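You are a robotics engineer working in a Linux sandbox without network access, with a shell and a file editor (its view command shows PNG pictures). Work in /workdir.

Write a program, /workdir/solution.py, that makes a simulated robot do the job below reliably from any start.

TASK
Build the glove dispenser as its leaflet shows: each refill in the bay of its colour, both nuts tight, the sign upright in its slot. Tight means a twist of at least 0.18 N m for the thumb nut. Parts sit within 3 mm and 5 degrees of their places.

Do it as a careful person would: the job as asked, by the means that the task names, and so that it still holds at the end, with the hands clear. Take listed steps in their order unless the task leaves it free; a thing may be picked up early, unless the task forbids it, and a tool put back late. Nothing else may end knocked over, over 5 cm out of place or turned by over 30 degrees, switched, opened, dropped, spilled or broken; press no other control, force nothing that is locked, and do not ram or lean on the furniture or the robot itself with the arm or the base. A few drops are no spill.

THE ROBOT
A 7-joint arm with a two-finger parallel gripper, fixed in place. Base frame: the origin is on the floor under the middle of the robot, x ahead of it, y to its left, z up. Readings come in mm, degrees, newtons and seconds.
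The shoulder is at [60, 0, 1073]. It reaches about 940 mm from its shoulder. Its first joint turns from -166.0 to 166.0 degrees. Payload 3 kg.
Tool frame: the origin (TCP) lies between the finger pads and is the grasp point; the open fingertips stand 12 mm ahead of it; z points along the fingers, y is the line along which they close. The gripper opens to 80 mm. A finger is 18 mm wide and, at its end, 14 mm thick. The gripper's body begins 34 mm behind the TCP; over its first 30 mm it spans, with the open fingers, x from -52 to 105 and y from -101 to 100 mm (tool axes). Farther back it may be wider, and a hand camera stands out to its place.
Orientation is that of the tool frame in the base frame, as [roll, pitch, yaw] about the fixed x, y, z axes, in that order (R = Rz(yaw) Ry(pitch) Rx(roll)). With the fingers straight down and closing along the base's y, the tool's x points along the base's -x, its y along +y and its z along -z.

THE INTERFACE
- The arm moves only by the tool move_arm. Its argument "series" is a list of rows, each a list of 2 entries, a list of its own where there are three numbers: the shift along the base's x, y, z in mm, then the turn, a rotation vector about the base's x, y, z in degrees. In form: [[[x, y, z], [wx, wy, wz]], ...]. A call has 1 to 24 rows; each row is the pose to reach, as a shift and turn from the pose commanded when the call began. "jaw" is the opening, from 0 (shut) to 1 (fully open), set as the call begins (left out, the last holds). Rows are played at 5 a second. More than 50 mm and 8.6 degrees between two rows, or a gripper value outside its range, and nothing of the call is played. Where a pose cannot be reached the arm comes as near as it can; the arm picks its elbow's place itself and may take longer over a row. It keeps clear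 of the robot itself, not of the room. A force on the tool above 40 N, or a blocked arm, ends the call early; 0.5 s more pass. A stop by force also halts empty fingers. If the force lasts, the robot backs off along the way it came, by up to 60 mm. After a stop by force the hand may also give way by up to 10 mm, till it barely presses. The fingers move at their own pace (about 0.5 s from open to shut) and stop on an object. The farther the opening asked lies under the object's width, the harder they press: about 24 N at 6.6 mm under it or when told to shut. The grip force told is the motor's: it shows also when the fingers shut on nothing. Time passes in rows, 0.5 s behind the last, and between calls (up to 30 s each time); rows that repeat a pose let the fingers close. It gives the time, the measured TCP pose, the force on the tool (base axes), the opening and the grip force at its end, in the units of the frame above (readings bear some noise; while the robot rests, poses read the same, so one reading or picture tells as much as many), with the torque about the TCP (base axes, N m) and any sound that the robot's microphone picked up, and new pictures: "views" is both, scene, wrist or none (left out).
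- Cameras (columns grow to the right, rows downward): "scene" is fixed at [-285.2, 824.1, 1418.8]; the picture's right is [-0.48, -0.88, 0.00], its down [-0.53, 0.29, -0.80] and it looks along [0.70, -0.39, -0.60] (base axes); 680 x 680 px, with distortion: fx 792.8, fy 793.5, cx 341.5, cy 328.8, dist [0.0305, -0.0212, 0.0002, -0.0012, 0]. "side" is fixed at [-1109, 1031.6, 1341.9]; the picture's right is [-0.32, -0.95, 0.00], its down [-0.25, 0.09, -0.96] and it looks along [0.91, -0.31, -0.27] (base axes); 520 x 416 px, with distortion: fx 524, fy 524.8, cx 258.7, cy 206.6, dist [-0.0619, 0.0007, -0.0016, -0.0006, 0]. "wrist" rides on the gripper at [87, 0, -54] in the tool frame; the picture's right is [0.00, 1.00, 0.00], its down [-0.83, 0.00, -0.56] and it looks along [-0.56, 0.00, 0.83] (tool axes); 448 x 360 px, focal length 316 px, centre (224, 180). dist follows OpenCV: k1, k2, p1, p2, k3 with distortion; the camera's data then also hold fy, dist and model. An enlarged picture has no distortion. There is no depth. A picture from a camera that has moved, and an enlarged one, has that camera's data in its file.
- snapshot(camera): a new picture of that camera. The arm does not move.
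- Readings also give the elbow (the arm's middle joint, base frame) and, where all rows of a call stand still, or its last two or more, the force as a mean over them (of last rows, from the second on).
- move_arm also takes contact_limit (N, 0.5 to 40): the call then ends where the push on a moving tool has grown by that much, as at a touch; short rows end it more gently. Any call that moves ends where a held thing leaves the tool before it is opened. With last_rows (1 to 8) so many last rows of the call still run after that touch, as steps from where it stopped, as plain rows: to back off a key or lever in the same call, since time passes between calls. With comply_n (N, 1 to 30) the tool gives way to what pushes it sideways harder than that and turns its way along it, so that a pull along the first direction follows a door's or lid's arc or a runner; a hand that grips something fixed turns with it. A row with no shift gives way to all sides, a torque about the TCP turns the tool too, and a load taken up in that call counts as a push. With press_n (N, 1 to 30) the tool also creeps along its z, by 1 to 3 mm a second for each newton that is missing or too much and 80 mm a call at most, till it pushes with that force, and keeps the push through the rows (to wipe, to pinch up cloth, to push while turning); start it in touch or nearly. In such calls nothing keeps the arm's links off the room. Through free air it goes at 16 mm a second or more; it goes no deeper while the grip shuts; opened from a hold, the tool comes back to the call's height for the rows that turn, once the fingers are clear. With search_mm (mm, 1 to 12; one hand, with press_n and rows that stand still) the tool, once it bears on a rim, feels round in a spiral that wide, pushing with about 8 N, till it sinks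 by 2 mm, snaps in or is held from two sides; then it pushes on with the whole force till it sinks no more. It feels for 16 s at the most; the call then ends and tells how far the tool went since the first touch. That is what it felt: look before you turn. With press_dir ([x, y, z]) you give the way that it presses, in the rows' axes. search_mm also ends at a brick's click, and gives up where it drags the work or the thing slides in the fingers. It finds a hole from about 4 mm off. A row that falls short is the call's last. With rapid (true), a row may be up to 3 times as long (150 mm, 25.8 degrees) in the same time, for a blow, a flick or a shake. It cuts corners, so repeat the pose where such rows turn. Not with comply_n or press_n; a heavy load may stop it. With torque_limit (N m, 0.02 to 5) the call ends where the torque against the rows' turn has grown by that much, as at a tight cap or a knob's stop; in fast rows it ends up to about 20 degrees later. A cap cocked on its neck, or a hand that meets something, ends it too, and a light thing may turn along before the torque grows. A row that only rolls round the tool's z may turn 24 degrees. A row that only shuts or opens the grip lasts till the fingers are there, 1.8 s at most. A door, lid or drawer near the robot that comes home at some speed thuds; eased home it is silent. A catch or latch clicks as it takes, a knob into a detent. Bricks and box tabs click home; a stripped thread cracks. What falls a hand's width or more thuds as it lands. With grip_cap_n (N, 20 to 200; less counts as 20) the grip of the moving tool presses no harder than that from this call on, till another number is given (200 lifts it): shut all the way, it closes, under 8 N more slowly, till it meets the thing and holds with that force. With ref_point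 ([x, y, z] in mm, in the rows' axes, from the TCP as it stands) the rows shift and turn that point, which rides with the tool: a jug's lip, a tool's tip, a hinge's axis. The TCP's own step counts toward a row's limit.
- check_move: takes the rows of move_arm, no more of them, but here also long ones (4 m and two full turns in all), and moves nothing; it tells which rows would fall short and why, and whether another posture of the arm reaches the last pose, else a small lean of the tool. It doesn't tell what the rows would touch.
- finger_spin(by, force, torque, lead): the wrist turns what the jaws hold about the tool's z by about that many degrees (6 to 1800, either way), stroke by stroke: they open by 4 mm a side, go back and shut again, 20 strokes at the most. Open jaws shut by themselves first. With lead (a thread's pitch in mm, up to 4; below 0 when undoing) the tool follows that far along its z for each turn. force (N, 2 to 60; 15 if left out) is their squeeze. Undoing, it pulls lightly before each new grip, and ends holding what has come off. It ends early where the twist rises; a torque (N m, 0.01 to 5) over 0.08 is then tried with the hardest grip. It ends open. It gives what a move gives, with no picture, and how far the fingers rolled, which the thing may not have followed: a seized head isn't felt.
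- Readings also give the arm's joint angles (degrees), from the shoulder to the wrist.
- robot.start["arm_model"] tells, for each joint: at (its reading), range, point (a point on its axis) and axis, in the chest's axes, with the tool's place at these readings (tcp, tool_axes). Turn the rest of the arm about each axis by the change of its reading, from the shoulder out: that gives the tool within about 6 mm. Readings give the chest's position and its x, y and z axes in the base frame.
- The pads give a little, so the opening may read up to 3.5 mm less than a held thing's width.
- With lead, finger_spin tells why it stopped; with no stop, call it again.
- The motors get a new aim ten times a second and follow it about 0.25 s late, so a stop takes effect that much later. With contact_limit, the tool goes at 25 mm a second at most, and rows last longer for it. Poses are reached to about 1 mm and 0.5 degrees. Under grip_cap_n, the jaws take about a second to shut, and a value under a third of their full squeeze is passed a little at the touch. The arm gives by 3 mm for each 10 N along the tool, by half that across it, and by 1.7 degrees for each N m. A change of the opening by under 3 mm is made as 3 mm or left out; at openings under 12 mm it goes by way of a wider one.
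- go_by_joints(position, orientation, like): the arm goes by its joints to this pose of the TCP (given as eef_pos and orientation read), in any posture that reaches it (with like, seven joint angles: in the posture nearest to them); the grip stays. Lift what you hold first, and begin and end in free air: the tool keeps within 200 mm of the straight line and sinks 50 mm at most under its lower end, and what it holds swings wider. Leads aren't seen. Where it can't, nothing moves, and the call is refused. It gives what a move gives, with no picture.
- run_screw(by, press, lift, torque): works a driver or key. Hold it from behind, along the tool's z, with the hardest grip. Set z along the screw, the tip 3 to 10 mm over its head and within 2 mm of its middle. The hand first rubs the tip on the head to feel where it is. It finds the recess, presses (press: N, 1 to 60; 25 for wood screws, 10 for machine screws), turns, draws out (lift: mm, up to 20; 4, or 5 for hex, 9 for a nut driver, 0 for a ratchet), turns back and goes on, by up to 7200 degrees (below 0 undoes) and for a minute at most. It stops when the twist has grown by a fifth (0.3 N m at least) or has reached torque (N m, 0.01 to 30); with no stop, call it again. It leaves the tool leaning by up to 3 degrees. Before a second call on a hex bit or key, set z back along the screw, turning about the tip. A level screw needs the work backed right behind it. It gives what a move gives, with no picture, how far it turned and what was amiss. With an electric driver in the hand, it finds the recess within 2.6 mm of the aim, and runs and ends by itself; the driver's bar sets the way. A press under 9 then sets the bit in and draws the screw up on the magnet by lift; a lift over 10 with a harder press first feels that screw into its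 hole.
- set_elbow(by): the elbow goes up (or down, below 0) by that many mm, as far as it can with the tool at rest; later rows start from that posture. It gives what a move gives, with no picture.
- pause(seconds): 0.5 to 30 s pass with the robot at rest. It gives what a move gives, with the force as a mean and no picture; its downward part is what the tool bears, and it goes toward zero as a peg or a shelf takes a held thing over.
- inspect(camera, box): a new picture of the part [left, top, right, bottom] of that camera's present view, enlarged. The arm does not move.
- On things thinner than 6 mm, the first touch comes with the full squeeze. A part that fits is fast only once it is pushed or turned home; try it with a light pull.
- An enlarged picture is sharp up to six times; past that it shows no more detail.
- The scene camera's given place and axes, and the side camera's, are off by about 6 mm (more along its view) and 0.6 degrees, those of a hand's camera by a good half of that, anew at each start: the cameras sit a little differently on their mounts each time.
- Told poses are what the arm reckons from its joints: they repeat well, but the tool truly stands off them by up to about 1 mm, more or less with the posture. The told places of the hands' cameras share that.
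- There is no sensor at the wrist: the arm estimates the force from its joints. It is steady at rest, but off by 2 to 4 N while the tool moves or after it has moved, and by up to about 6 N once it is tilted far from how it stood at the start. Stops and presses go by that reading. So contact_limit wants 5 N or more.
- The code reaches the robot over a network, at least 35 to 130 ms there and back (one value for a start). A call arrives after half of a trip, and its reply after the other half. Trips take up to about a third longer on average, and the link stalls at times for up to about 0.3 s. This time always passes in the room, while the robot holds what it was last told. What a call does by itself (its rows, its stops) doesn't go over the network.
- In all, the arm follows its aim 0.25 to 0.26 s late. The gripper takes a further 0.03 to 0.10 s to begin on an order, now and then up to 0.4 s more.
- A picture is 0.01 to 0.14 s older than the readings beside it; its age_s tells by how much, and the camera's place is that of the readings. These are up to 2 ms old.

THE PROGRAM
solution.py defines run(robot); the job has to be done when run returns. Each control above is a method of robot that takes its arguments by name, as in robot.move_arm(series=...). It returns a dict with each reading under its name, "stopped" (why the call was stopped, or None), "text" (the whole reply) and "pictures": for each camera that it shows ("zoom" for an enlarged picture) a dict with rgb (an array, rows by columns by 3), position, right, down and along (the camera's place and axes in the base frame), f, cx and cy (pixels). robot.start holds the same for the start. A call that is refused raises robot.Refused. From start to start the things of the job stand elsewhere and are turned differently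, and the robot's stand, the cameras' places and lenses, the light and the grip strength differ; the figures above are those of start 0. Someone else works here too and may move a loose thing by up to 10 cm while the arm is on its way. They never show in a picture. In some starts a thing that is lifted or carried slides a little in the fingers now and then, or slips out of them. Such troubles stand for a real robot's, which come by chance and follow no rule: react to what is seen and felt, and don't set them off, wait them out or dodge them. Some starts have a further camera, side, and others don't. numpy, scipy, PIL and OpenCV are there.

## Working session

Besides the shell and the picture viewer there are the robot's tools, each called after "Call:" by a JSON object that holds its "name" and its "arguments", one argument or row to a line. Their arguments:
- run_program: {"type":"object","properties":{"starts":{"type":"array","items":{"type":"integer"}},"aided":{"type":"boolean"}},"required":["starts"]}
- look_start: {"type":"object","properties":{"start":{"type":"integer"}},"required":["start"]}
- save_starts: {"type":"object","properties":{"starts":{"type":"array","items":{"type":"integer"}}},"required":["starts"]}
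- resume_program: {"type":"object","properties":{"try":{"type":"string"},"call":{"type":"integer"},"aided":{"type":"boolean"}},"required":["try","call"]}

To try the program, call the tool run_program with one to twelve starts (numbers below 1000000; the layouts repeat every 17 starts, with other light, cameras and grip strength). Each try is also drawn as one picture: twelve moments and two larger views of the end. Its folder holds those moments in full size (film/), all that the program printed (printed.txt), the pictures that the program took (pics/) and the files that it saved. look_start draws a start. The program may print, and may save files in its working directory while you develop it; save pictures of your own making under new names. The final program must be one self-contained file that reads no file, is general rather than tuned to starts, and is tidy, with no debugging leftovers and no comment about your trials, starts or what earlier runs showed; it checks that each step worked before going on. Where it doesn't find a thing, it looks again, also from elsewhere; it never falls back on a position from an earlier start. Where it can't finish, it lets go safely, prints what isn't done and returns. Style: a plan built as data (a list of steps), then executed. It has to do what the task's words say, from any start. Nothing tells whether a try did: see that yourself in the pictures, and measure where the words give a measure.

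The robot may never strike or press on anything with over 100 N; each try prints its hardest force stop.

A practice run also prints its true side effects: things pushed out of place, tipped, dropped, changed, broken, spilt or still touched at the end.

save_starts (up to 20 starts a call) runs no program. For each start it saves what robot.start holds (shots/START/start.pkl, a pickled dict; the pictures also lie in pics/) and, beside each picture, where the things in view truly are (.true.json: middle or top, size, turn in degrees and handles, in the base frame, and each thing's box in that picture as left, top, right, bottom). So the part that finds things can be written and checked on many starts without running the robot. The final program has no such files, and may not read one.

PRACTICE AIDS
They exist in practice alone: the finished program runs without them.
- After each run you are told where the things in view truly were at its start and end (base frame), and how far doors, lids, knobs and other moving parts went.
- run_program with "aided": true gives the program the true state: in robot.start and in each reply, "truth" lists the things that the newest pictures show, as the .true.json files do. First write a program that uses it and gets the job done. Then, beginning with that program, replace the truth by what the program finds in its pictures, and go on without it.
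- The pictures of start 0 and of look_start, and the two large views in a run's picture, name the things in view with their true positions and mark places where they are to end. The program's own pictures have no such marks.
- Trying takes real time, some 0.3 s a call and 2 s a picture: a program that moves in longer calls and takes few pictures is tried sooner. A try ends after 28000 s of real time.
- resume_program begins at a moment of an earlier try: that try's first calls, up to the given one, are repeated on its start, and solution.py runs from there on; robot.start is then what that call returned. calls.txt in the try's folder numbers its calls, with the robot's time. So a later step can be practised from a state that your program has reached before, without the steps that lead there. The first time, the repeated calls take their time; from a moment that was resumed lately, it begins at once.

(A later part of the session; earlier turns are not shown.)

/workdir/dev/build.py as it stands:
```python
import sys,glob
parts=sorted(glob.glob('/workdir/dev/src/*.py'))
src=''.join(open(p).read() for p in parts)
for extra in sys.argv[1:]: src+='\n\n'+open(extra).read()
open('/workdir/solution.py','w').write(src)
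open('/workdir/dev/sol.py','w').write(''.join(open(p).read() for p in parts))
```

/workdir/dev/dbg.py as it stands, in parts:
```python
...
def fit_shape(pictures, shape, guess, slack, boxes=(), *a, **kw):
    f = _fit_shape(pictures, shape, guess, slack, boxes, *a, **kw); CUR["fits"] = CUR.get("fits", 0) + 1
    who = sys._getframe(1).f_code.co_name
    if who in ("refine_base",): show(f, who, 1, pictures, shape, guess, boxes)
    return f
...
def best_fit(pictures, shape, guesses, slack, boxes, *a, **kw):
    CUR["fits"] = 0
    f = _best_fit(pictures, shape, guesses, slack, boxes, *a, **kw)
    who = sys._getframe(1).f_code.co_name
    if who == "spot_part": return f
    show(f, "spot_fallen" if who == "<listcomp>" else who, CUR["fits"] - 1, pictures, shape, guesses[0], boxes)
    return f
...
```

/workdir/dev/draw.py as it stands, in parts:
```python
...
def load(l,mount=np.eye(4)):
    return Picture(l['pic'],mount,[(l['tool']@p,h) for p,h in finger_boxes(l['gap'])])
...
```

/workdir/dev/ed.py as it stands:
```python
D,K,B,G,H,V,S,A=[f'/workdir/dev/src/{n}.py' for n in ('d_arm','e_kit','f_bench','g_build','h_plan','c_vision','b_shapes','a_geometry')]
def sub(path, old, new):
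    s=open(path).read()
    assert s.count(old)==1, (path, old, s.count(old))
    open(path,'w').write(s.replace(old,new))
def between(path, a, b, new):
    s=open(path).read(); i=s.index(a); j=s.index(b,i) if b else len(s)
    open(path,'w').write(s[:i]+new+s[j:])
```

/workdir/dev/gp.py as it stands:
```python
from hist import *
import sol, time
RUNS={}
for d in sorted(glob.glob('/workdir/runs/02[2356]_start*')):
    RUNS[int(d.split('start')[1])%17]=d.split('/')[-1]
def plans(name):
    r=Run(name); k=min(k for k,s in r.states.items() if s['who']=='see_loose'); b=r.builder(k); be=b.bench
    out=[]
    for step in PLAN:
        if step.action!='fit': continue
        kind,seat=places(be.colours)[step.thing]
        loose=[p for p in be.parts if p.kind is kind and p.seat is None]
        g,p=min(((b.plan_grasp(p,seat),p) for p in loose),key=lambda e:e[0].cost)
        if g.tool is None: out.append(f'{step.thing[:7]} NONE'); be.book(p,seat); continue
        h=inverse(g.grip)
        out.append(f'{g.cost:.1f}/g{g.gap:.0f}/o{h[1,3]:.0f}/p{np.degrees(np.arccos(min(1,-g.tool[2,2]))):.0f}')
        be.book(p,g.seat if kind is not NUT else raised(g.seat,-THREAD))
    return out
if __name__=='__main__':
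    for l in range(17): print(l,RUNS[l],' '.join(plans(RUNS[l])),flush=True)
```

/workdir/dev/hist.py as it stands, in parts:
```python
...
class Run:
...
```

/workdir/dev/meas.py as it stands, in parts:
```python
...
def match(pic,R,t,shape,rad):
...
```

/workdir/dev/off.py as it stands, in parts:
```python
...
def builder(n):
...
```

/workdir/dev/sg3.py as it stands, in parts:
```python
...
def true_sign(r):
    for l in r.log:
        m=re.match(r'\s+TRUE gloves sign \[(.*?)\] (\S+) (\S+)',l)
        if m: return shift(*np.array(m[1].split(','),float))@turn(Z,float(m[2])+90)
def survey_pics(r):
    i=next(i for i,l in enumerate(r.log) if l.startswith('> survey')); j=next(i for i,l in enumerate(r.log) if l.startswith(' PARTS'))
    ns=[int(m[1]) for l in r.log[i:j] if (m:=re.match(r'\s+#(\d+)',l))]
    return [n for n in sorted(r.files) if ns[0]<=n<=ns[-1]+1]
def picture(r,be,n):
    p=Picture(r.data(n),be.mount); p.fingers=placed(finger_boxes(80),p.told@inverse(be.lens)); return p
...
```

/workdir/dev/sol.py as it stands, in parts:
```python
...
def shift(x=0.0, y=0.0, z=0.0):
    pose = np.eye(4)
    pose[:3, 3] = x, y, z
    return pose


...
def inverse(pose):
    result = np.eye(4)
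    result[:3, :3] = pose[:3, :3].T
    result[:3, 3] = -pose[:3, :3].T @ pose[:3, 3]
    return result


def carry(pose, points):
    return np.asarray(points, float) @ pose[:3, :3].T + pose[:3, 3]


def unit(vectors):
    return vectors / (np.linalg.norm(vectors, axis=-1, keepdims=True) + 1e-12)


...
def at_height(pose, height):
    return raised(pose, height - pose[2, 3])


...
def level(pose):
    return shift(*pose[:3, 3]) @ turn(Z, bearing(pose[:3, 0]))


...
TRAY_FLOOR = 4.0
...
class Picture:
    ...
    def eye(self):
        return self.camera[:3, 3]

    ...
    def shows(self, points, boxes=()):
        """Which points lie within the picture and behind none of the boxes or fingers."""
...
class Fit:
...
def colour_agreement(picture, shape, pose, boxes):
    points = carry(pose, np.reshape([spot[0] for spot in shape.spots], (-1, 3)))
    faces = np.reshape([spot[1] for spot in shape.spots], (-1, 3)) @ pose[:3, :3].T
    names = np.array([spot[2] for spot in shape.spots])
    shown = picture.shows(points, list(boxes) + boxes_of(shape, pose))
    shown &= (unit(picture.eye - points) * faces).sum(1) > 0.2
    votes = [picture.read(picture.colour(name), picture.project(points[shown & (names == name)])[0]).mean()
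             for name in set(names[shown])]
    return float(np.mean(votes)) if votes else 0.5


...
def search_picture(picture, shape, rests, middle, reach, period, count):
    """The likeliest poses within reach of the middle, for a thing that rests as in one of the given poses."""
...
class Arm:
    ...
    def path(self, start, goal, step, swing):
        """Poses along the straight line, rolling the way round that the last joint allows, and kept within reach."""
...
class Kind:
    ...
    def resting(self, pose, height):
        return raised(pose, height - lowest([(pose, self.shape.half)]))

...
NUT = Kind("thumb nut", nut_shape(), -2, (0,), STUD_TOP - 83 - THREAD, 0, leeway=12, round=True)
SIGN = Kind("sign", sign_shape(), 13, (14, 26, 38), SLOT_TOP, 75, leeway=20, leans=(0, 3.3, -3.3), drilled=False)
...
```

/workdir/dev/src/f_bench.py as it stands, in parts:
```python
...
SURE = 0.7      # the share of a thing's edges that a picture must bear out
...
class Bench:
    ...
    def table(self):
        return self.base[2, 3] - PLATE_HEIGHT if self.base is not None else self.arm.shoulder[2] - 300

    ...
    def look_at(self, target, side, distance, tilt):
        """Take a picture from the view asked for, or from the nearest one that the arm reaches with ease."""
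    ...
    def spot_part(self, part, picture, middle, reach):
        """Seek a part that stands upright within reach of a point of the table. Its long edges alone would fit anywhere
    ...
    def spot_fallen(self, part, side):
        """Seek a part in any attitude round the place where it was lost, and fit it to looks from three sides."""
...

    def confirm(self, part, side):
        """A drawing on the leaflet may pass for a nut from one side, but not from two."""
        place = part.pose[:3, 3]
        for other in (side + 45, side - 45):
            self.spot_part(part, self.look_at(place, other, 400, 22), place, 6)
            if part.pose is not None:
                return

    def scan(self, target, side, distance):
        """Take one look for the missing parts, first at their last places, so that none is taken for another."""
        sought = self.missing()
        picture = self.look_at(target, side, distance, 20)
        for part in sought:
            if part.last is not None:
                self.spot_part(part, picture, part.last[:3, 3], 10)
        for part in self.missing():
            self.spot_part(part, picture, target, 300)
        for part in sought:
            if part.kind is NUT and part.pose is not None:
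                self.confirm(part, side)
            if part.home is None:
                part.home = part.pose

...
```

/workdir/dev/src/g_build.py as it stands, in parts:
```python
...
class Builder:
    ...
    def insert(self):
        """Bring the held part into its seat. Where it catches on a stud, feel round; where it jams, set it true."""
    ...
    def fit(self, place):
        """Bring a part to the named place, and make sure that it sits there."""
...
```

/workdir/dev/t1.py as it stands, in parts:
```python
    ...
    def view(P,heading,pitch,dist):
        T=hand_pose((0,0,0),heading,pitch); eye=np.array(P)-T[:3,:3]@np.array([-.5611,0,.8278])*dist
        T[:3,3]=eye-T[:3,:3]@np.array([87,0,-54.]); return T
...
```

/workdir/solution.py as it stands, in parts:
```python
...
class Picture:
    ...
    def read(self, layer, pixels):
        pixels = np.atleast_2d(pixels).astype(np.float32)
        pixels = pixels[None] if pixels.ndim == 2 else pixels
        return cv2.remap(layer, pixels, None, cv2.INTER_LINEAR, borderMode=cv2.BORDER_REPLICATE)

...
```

View /workdir/v/a.png

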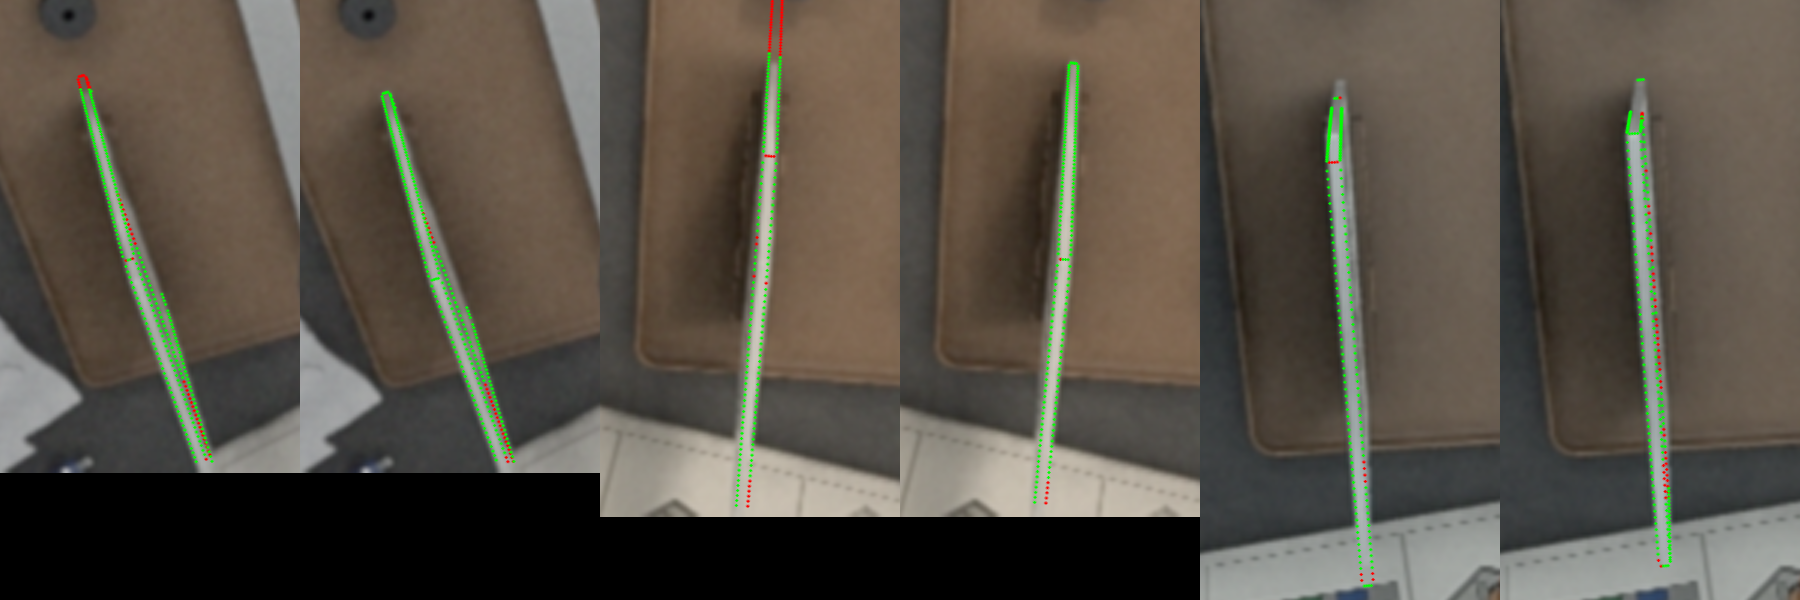

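```bash
cd /workdir/dev && cat > /tmp/e3.py <<'EOF'
import sys; sys.path.insert(0,'/workdir/dev')
from ed import *
between(B, '''    def spot_part(self''', '''    def spot_fallen(self''', '''    def spot_part(self, part, picture, middle, reach):
        """Seek a part that stands upright within reach of a point of the table."""
        kind, boxes = part.kind, self.boxes(without=part)
        rest = kind.resting(np.eye(4), self.table + TRAY_FLOOR)
        guesses = search_picture(picture, kind.shape, [rest], middle, reach, 1 if kind.round else 180, 6)
        slack = (10, 10, 2, 0.5, 0.5, 0.01 if kind.round else 10)
        self.accept(part, [fit_shape([picture], kind.shape, guess, slack, boxes) for guess in guesses], SURE, 0.75)

''')
EOF
python /tmp/e3.py && python build.py && cat > sp3.py <<'EOF'
from sg3 import *
for name in sys.argv[1:]:
    r=Run(name); k=min(k for k,s in r.states.items() if s['who']=='see_loose'); b=r.builder(k); be=b.bench; T=true_sign(r)
    S=be.sign; row=[]; acc=be.accept; sup=[0]
    def accept(part,fits,*a): sup[0]=max([f.support for f in fits],default=0); acc(part,fits,*a)
    be.accept=accept
    for n in survey_pics(r):
        pic=picture(r,be,n); eye=carry(inverse(T),pic.eye); S.pose=None
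        if not pic.shows(carry(T,[[0,70,60],[0,-70,60],[0,0,-60]])).all(): continue
        be.spot_part(S,pic,carry(T,Y*25),60)
        row.append(f"{abs(eye[0]):.0f}:"+(f'none({sup[0]:.2f})' if S.pose is None else f"{np.linalg.norm(S.pose[:3,3]-T[:3,3]):.1f}({sup[0]:.2f})"))
    print(name,' '.join(row),flush=True)
EOF
(python sp3.py 031_start70 031_start47 031_start48 031_start49 031_start50 031_start51 028_start35 028_start36 028_start37 028_start38 028_start39 028_start40 > /tmp/a.txt 2>&1 & python sp3.py 031_start52 031_start53 031_start54 031_start55 031_start56 031_start60 028_start41 028_start42 028_start43 028_start44 028_start45 028_start46 > /tmp/b.txt 2>&1; wait; cat /tmp/a.txt /tmp/b.txt)
```

```text
031_start70 71:none(0.59)
031_start47 49:1.7(0.97)
031_start48 48:3.4(0.94)
031_start49 55:2.6(0.94)
031_start50 67:none(0.77) 9:2.5(0.77)
031_start51 10:0.8(0.75) 13:0.5(0.76)
028_start35 20:3.0(0.92) 33:7.4(0.78)
028_start36 65:none(0.58) 9:2.3(0.95)
028_start37 35:6.9(0.84)
028_start38 23:11.4(0.83) 73:none(0.48)
028_start39 29:7.9(0.72) 17:9.9(0.70)
028_start40 43:2.3(0.96)
031_start52 24:2.5(0.85) 35:1.9(0.91)
031_start53 
031_start54 38:8.3(0.87)
031_start55 17:14.9(0.83) 8:26.5(0.79)
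031_start56 32:4.8(0.77) 18:9.5(0.74)
031_start60 75:none(0.67) 23:0.5(0.92)
028_start41 68:none(0.98) 37:1.5(0.95)
028_start42 59:2.6(0.97)
028_start43 74:none(0.91) 21:3.6(0.94)
028_start44 30:none(0.65) 88:none(0.58)
028_start45 8:1.5(0.73) 97:none(0.66)
028_start46 25:1.6(0.96) 64:2.0(0.94) 130:1.4(0.98)
```

```bash
cd /workdir/dev && cat > sp4.py <<'EOF'
from sg3 import *
ims=[]
for name in sys.argv[1:]:
    r=Run(name); k=min(k for k,s in r.states.items() if s['who']=='see_loose'); b=r.builder(k); be=b.bench; T=true_sign(r)
    S=be.sign; row=[]; acc=be.accept; sup=[0]
    def accept(part,fits,*a): sup[0]=max([(round(f.support,2),round(f.colour,2)) for f in fits],default=0); acc(part,fits,*a)
    be.accept=accept
    i=next((i for i,l in enumerate(r.log) if l.startswith('> fit sign')),len(r.log)); last=[int(m[1]) for l in r.log[:i] if (m:=re.match(r'\s+#(\d+)',l))][-1]
    for n,f in r.files.items():
        if n>last or 'wrist' not in f: continue
        d=json.load(open(f[:-3]+'json')); eye=carry(inverse(T),d['position'])
        if abs(eye[0])<60 or np.linalg.norm(eye)>520: continue
        pic=picture(r,be,n); S.pose=None
        if not pic.shows(carry(T,[[0,70,60],[0,-70,60],[0,0,-60]])).all(): continue
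        be.spot_part(S,pic,carry(T,Y*25),60)
        g=fit_shape([pic],SIGN.shape,T,(10,10,2,.5,.5,10),be.boxes(without=S))
        row.append(f"{n}@{abs(eye[0]):.0f}/{eye[2]:.0f}:"+(f'none{sup[0]}' if S.pose is None else f"{np.linalg.norm(S.pose[:3,3]-T[:3,3]):.1f}")+f"[{g.support:.2f},{g.colour:.2f}]")
        if len(row)>5: break
    print(name,' '.join(row),flush=True)
EOF
(python sp4.py 031_start70 031_start47 031_start48 031_start49 031_start50 031_start51 028_start35 028_start36 028_start37 028_start38 028_start39 028_start40 > /tmp/a.txt 2>&1 & python sp4.py 031_start52 031_start53 031_start54 031_start55 031_start56 031_start60 028_start41 028_start42 028_start43 028_start44 028_start45 028_start46 > /tmp/b.txt 2>&1; wait; cat /tmp/a.txt /tmp/b.txt)
```

```text
031_start70 28@70/342:none(0.59, 1.0)[0.96,1.00] 444@62/304:none(0.46, 1.0)[0.37,0.12] 454@70/342:none(0.53, 1.0)[0.35,0.43] 482@93/304:none(0.64, 0.78)[0.44,0.35] 500@150/342:none(0.45, 0.54)[0.44,0.45] 517@137/304:none(0.57, 0.7)[0.15,0.08]
031_start47 
031_start48 
031_start49 249@75/305:none(0.94, 0.66)[0.94,0.66] 263@126/343:1.6[0.92,0.98] 269@239/233:1.6[0.82,0.96] 311@78/233:none(0.97, 0.74)[0.97,0.74] 319@76/306:none(0.94, 0.66)[0.94,0.66] 340@239/234:none(0.36, 0.77)[0.87,0.90]
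031_start50 38@68/311:none(0.77, 0.5)[0.99,0.50]
031_start51 531@154/342:0.8[0.84,0.93] 541@186/301:2.8[0.86,1.00] 577@120/341:1.2[0.96,0.85] 587@166/301:1.1[0.98,1.00] 689@155/341:1.7[0.80,0.94] 700@186/301:3.0[0.90,1.00]
028_start35 
028_start36 29@68/343:none(0.58, 1.0)[0.95,1.00] 137@62/306:none(0.94, 0.5)[0.94,0.50] 160@68/344:none(0.57, 1.0)[0.96,1.00] 173@62/306:none(0.93, 0.5)[0.93,0.50] 196@68/344:none(0.57, 1.0)[0.96,1.00] 210@62/305:none(0.94, 0.5)[0.94,0.50]
028_start37 
028_start38 32@79/311:none(0.48, 1.0)[0.90,0.50]
028_start39 
028_start40 
031_start52 
031_start53 449@61/304:none(0.81, 0.5)[0.95,0.50]
031_start54 
031_start55 
031_start56 
031_start60 28@74/343:none(0.67, 0.5)[0.90,0.50]
028_start41 28@70/342:none(0.98, 0.5)[0.98,0.50]
028_start42 29@62/341:2.6[0.96,1.00]
028_start43 31@74/342:none(0.91, 0.5)[0.91,0.50]
028_start44 32@91/310:none(0.58, 0.51)[0.92,0.65]
028_start45 31@95/310:none(0.66, 0.5)[0.92,0.50] 83@95/311:none(0.7, 0.5)[0.90,0.50]
028_start46 56@66/341:2.0[0.94,1.00] 67@134/342:1.4[0.98,0.82]
```

```bash
cd /workdir/dev && cat > /tmp/e4.py <<'EOF'
import sys; sys.path.insert(0,'/workdir/dev')
from ed import *
sub(B, '''        self.accept(part, [fit_shape([picture], kind.shape, guess, slack, boxes) for guess in guesses], SURE, 0.75)
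''', '''        fits = sorted((fit_shape([picture], kind.shape, guess, slack, boxes) for guess in guesses), key=lambda fit: -fit.support)
        if kind is SIGN and fits and fits[0].support > 0.4:     # seen edge-on, it fits nearly as well further along
            further = [rest @ shift(y=along) for along in sorted(range(-60, 61, 6), key=abs)]
            further = [at_height(level(fits[0].pose), 0) @ pose for pose in further]
            fits = [best_fit([picture], kind.shape, further, slack, boxes, 0.92)]
        self.accept(part, fits, SURE, 0.75)
''')
sub(V, "(unit(picture.eye - points) * faces).sum(1) > 0.2", "(unit(picture.eye - points) * faces).sum(1) > 0.28")
EOF
python /tmp/e4.py && python build.py && cat > sp3.py <<'EOF'
from sg3 import *
for name in sys.argv[1:]:
    r=Run(name); k=min(k for k,s in r.states.items() if s['who']=='see_loose'); b=r.builder(k); be=b.bench; T=true_sign(r)
    S=be.sign; row=[]; acc=be.accept; sup=[0]
    def accept(part,fits,*a): sup[0]=max([f.support for f in fits],default=0); acc(part,fits,*a)
    be.accept=accept
    for n in survey_pics(r):
        pic=picture(r,be,n); eye=carry(inverse(T),pic.eye); S.pose=None
        ray=pic.camera[:3,2]; target=pic.eye+ray*(be.table-pic.eye[2])/ray[2]
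        vis=pic.shows(carry(T,[[0,70,60],[0,-70,60],[0,0,-60]])).sum()
        be.spot_part(S,pic,target,300)
        if vis or S.pose is not None: row.append(f"{abs(eye[0]):.0f}v{vis}:"+(f'none({sup[0]:.2f})' if S.pose is None else f"{np.linalg.norm(S.pose[:3,3]-T[:3,3]):.1f}({sup[0]:.2f})"))
    print(name,' '.join(row),flush=True)
EOF
(python sp3.py 031_start70 031_start47 031_start48 031_start49 031_start50 031_start51 028_start35 028_start36 028_start37 028_start38 028_start39 028_start40 > /tmp/a.txt 2>&1 & python sp3.py 031_start52 031_start53 031_start54 031_start55 031_start56 031_start60 028_start41 028_start42 028_start43 028_start44 028_start45 028_start46 > /tmp/b.txt 2>&1; wait; cat /tmp/a.txt /tmp/b.txt)
```

```text
031_start70 71v3:2.8(0.95) 26v2:2.1(0.95) 16v2:35.7(0.78)
031_start47 49v3:1.6(0.96) 43v2:1.4(0.96) 38v2:none(0.62)
031_start48 48v3:3.4(0.94) 31v2:none(0.38) 41v2:2.6(0.96)
031_start49 55v3:2.6(0.94) 10v2:2.9(0.96) 0v2:13.9(0.92)
031_start50 19v2:2.2(0.92) 63v2:none(0.38) 67v3:2.5(0.99) 9v3:2.6(0.77)
031_start51 10v3:1.0(0.73) 72v2:0.3(0.95) 13v3:0.5(0.76) 50v2:none(0.67) 69v2:none(0.49)
028_start35 20v3:3.0(0.92) 17v2:7.9(0.82) 33v3:3.7(0.86) 112v2:none(0.84) 114v2:none(0.40)
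028_start36 65v3:3.1(0.94) 28v2:2.9(0.94) 20v2:30.7(0.80) 9v3:2.3(0.95)
028_start37 35v3:2.8(0.93) 74v2:1.9(0.94) 71v2:none(0.39)
028_start38 23v3:3.1(0.92) 73v3:none(0.54) 70v2:none(0.47)
028_start39 29v3:0.9(0.85) 17v3:1.5(0.86) 73v2:none(0.38) 62v2:none(0.37) 67v2:0.8(0.93)
028_start40 43v3:2.3(0.96) 56v2:2.5(0.93) 52v2:none(0.42)
031_start52 24v3:5.1(0.89) 20v2:8.6(0.82) 35v3:1.9(0.91) 121v2:none(0.90) 155v1:none(0.44) 123v2:none(0.43)
031_start53 66v2:2.1(0.95) 31v2:1.7(0.96) 23v2:none(0.74) 321v1:none(0.47)
031_start54 38v3:1.5(0.92) 69v2:1.9(0.96) 67v2:none(0.45)
031_start55 17v3:2.3(0.87) 77v2:2.1(0.90) 76v2:none(0.44) 8v3:1.3(0.87)
031_start56 32v3:2.3(0.91) 64v2:none(0.35) 18v3:1.4(0.85) 75v2:none(0.39) 58v2:none(0.62)
031_start60 75v3:1.7(0.90) 40v2:none(0.51) 23v3:0.4(0.91) 137v2:none(0.64) 31v2:none(0.63)
028_start41 68v3:1.2(0.98) 5v2:1.0(0.96) 37v3:1.5(0.95) 164v2:none(0.46) 6v2:38.8(0.84)
028_start42 59v3:2.5(0.95) 43v2:2.2(0.93) 37v2:none(0.57)
028_start43 74v3:3.3(0.91) 42v2:none(0.63) 21v3:3.6(0.95) 136v2:none(0.64) 32v2:34.8(0.72)
028_start44 30v3:1.5(0.91) 88v3:1.1(0.92) 23v2:2.0(0.94) 38v2:none(0.37) 86v2:none(0.34)
028_start45 8v3:1.5(0.84) 97v3:none(0.93) 3v2:1.5(1.00) 15v2:1.1(0.92) 96v2:none(0.41)
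028_start46 25v3:1.6(0.96) 57v2:1.5(0.99) 2v2:none(0.33) 64v3:2.1(0.94) 130v3:1.4(0.98) 126v2:1.8(0.97)
```

```bash
cd /workdir/dev && cat > /tmp/e5.py <<'EOF'
import sys; sys.path.insert(0,'/workdir/dev')
from ed import *
sub(V, "(unit(picture.eye - points) * faces).sum(1) > 0.28", "(unit(picture.eye - points) * faces).sum(1) > 0.33")
between(B, '''    def spot_part(self''', '''    def spot_fallen(self''', '''    def spot_part(self, part, picture, middle, reach):
        """Seek a part that stands upright within reach of a point of the table."""
        kind, boxes, floor = part.kind, self.boxes(without=part), self.table + TRAY_FLOOR
        guesses = search_picture(picture, kind.shape, [kind.resting(np.eye(4), floor)], middle, reach,
                                 1 if kind.round else 180, 6)
        slack = (10, 10, 2, 0.5, 0.5, 0.01 if kind.round else 10)
        fits = [fit_shape([picture], kind.shape, guess, slack, boxes) for guess in guesses]
        best = max(fits, key=lambda fit: fit.support, default=Fit(None))
        if kind is SIGN and best.support > 0.4:     # seen edge-on, it fits nearly as well further along
            guesses = [kind.resting(level(best.pose), floor) @ shift(y=y) for y in sorted(range(-60, 61, 6), key=abs)]
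            fits = [best_fit([picture], kind.shape, guesses, slack, boxes, 0.92)]
        self.accept(part, fits, SURE, 0.75)

''')
between(B, '''    def confirm(self''', '''    def scan(self''', '''    def confirm(self, part, side):
        """Look again, from another side: a drawing may pass for a nut, and the sign's ends may have been out of view."""
        place = part.pose[:3, 3]
        for other in (side + 45, side - 45, side):
            self.spot_part(part, self.look_at(place, other, 400, 22), place, part.kind.shape.half[1] / 2)
            if part.pose is not None or part.kind is NUT and other == side - 45:
                return

''')
sub(B, "if part.kind is NUT and part.pose is not None:", "if part.kind in (NUT, SIGN) and part.pose is not None:")
between(B, '''        for other in (side + 45, side - 45, side):''', '''    def scan(self''', '''        for other in (side + 45, side - 45):
            self.spot_part(part, self.look_at(place, other, 400, 22), place, part.kind.shape.half[1] / 2)
            if part.pose is not None:
                return

''')
EOF
python /tmp/e5.py && python build.py && (python sp4.py 031_start70 031_start49 031_start50 031_start51 028_start36 028_start38  > /tmp/a.txt 2>&1 & python sp4.py 031_start53 031_start60 028_start41 028_start42 028_start43 028_start44 028_start45 028_start46 > /tmp/b.txt 2>&1; wait; cat /tmp/a.txt /tmp/b.txt); python gp.py 2>&1 | tail -22 | cut -c1-200
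```

```text
031_start70 28@70/342:2.8[0.96,1.00] 444@62/304:none(0.46, 1.0)[0.37,0.25] 454@70/342:none(0.53, 1.0)[0.35,0.43] 482@93/304:none(0.64, 1.0)[0.44,0.70] 500@150/342:none(0.62, 0.86)[0.44,0.45] 517@137/304:none(0.57, 0.7)[0.15,0.08]
031_start49 249@75/305:1.3[0.94,1.00] 263@126/343:1.6[0.92,0.99] 269@239/233:1.6[0.82,0.96] 311@78/233:none(0.97, 0.69)[0.97,0.69] 319@76/306:1.3[0.94,1.00] 340@239/234:none(0.36, 0.77)[0.87,0.90]
031_start50 38@68/311:2.5[0.99,1.00]
031_start51 531@154/342:0.8[0.84,0.93] 541@186/301:2.7[0.86,1.00] 577@120/341:1.3[0.96,0.83] 587@166/301:1.1[0.98,1.00] 689@155/341:0.8[0.80,0.94] 700@186/301:3.0[0.90,1.00]
028_start36 29@68/343:3.1[0.95,1.00] 137@62/306:2.0[0.94,1.00] 160@68/344:2.5[0.96,1.00] 173@62/306:2.1[0.93,1.00] 196@68/344:2.7[0.96,1.00] 210@62/305:2.1[0.94,1.00]
028_start38 32@79/311:none(0.68, 1.0)[0.90,1.00]
031_start53 449@61/304:1.7[0.95,1.00]
031_start60 28@74/343:1.8[0.90,1.00]
028_start41 28@70/342:1.2[0.98,1.00]
028_start42 29@62/341:2.5[0.96,1.00]
028_start43 31@74/342:3.3[0.91,1.00]
028_start44 32@91/310:1.1[0.92,1.00]
028_start45 31@95/310:0.6[0.92,1.00] 83@95/311:0.7[0.90,1.00]
028_start46 56@66/341:2.0[0.94,1.00] 67@134/342:1.4[0.98,0.82]
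0 026_start34 0.2/g36/o0/p0 0.7/g36/o0/p7 2.1/g58/o14/p7 1.2/g52/o14/p0 0.7/g58/o-0/p0 3.4/g78/o42/p7 0.2/g44/o0/p0 1.8/g44/o0/p0 0.2/g22/o14/p0
1 025_start18 0.7/g36/o0/p7 0.7/g36/o0/p7 3.1/g52/o28/p20 1.5/g52/o0/p7 0.7/g58/o-0/p0 1.0/g42/o50/p0 1.6/g44/o0/p0 right t NONE 0.2/g22/o14/p0
2 025_start19 0.2/g36/o0/p0 0.7/g36/o0/p7 2.1/g52/o-0/p14 1.2/g52/o14/p0 0.7/g58/o-0/p0 2.3/g54/o50/p0 0.2/g44/o0/p0 2.1/g44/o0/p0 0.2/g22/o14/p0
3 025_start20 0.2/g36/o0/p0 0.3/g36/o0/p0 0.9/g52/o-0/p0 0.8/g52/o-0/p0 0.7/g58/o-0/p0 0.8/g42/o42/p0 0.2/g44/o0/p0 0.5/g44/o0/p0 0.2/g22/o14/p0
4 025_start21 0.2/g36/o0/p0 0.2/g36/o0/p0 1.0/g52/o-0/p0 0.8/g52/o-0/p0 0.7/g58/o-0/p0 1.0/g42/o50/p0 0.2/g44/o0/p0 2.4/g44/o0/p0 0.2/g22/o14/p0
5 025_start22 0.6/g36/o0/p0 0.2/g36/o0/p0 1.2/g52/o-0/p0 0.8/g52/o-0/p0 0.7/g58/o-0/p0 0.6/g42/o42/p0 0.7/g44/o0/p0 0.3/g44/o0/p0 0.2/g22/o14/p0
6 026_start23 0.2/g36/o0/p0 0.7/g36/o0/p7 1.4/g52/o0/p7 0.8/g52/o-0/p0 1.5/g58/o28/p0 1.0/g42/o50/p0 0.2/g44/o0/p0 1.6/g44/o0/p0 0.2/g22/o14/p0
7 026_start24 0.7/g36/o0/p7 1.3/g36/o0/p7 1.8/g52/o14/p7 1.2/g52/o14/p0 0.7/g58/o-0/p0 1.0/g42/o50/p0 0.2/g44/o0/p0 2.4/g44/o0/p0 0.2/g22/o14/p0
8 026_start25 0.7/g36/o0/p7 0.7/g36/o0/p7 2.5/g52/o0/p20 1.9/g52/o-0/p14 1.2/g58/o0/p7 1.0/g42/o50/p0 0.2/g44/o0/p0 2.1/g44/o0/p0 0.2/g22/o14/p0
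9 026_start26 0.2/g36/o0/p0 0.2/g36/o0/p0 1.0/g48/o-0/p0 0.8/g52/o-0/p0 1.5/g58/o14/p0 1.0/g42/o42/p7 0.2/g44/o0/p0 2.1/g44/o0/p0 0.2/g22/o14/p0
10 026_start27 0.2/g36/o0/p0 0.2/g36/o0/p0 0.8/g52/o-0/p0 1.0/g52/o-0/p0 0.7/g58/o-0/p0 1.0/g42/o50/p0 0.2/g44/o0/p0 1.8/g44/o0/p0 0.2/g22/o14/p0
11 026_start28 0.2/g36/o0/p0 0.2/g36/o0/p0 1.3/g52/o0/p7 0.9/g52/o-0/p0 0.7/g58/o-0/p0 2.2/g66/o42/p0 0.2/g44/o0/p0 0.3/g44/o0/p0 0.2/g22/o14/p0
12 026_start29 0.2/g36/o0/p0 0.2/g36/o0/p0 2.7/g52/o-0/p14 1.0/g48/o-0/p0 0.7/g58/o-0/p0 1.0/g42/o50/p0 0.2/g44/o0/p0 1.8/g44/o0/p0 0.2/g22/o14/p0
13 026_start30 0.2/g36/o0/p0 0.7/g36/o0/p7 2.5/g52/o14/p14 1.5/g52/o0/p7 1.0/g58/o-0/p0 1.4/g42/o50/p0 0.2/g44/o0/p0 2.0/g44/o0/p0 0.2/g22/o14/p0
14 026_start31 0.2/g36/o0/p0 0.7/g36/o0/p7 1.8/g52/o14/p7 0.8/g52/o-0/p0 2.0/g58/o28/p0 1.1/g42/o42/p7 0.2/g44/o0/p0 3.1/g44/o0/p0 0.2/g22/o14/p0
15 026_start32 0.7/g36/o0/p7 0.7/g36/o0/p7 0.9/g52/o-0/p0 0.8/g52/o-0/p0 0.7/g58/o-0/p0 1.0/g42/o50/p0 0.2/g44/o0/p0 2.0/g44/o0/p0 0.2/g22/o14/p0
16 026_start33 0.4/g36/o0/p0 0.7/g36/o0/p7 1.8/g52/o0/p7 1.1/g52/o-0/p0 0.7/g58/o-0/p0 1.7/g42/o50/p0 0.2/g44/o0/p0 2.0/g44/o0/p0 1.3/g22/o14/p14
```

```bash
cd /workdir && cp -r dev/src dev/src_032 && python dev/build.py dev/dbg.py && python -c "
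import ast,sys; ast.parse(open('solution.py').read())
import importlib.util
sp=importlib.util.spec_from_file_location('s','solution.py'); m=importlib.util.module_from_spec(sp); sp.loader.exec_module(m); print('ok')"
```

```text
ok
```

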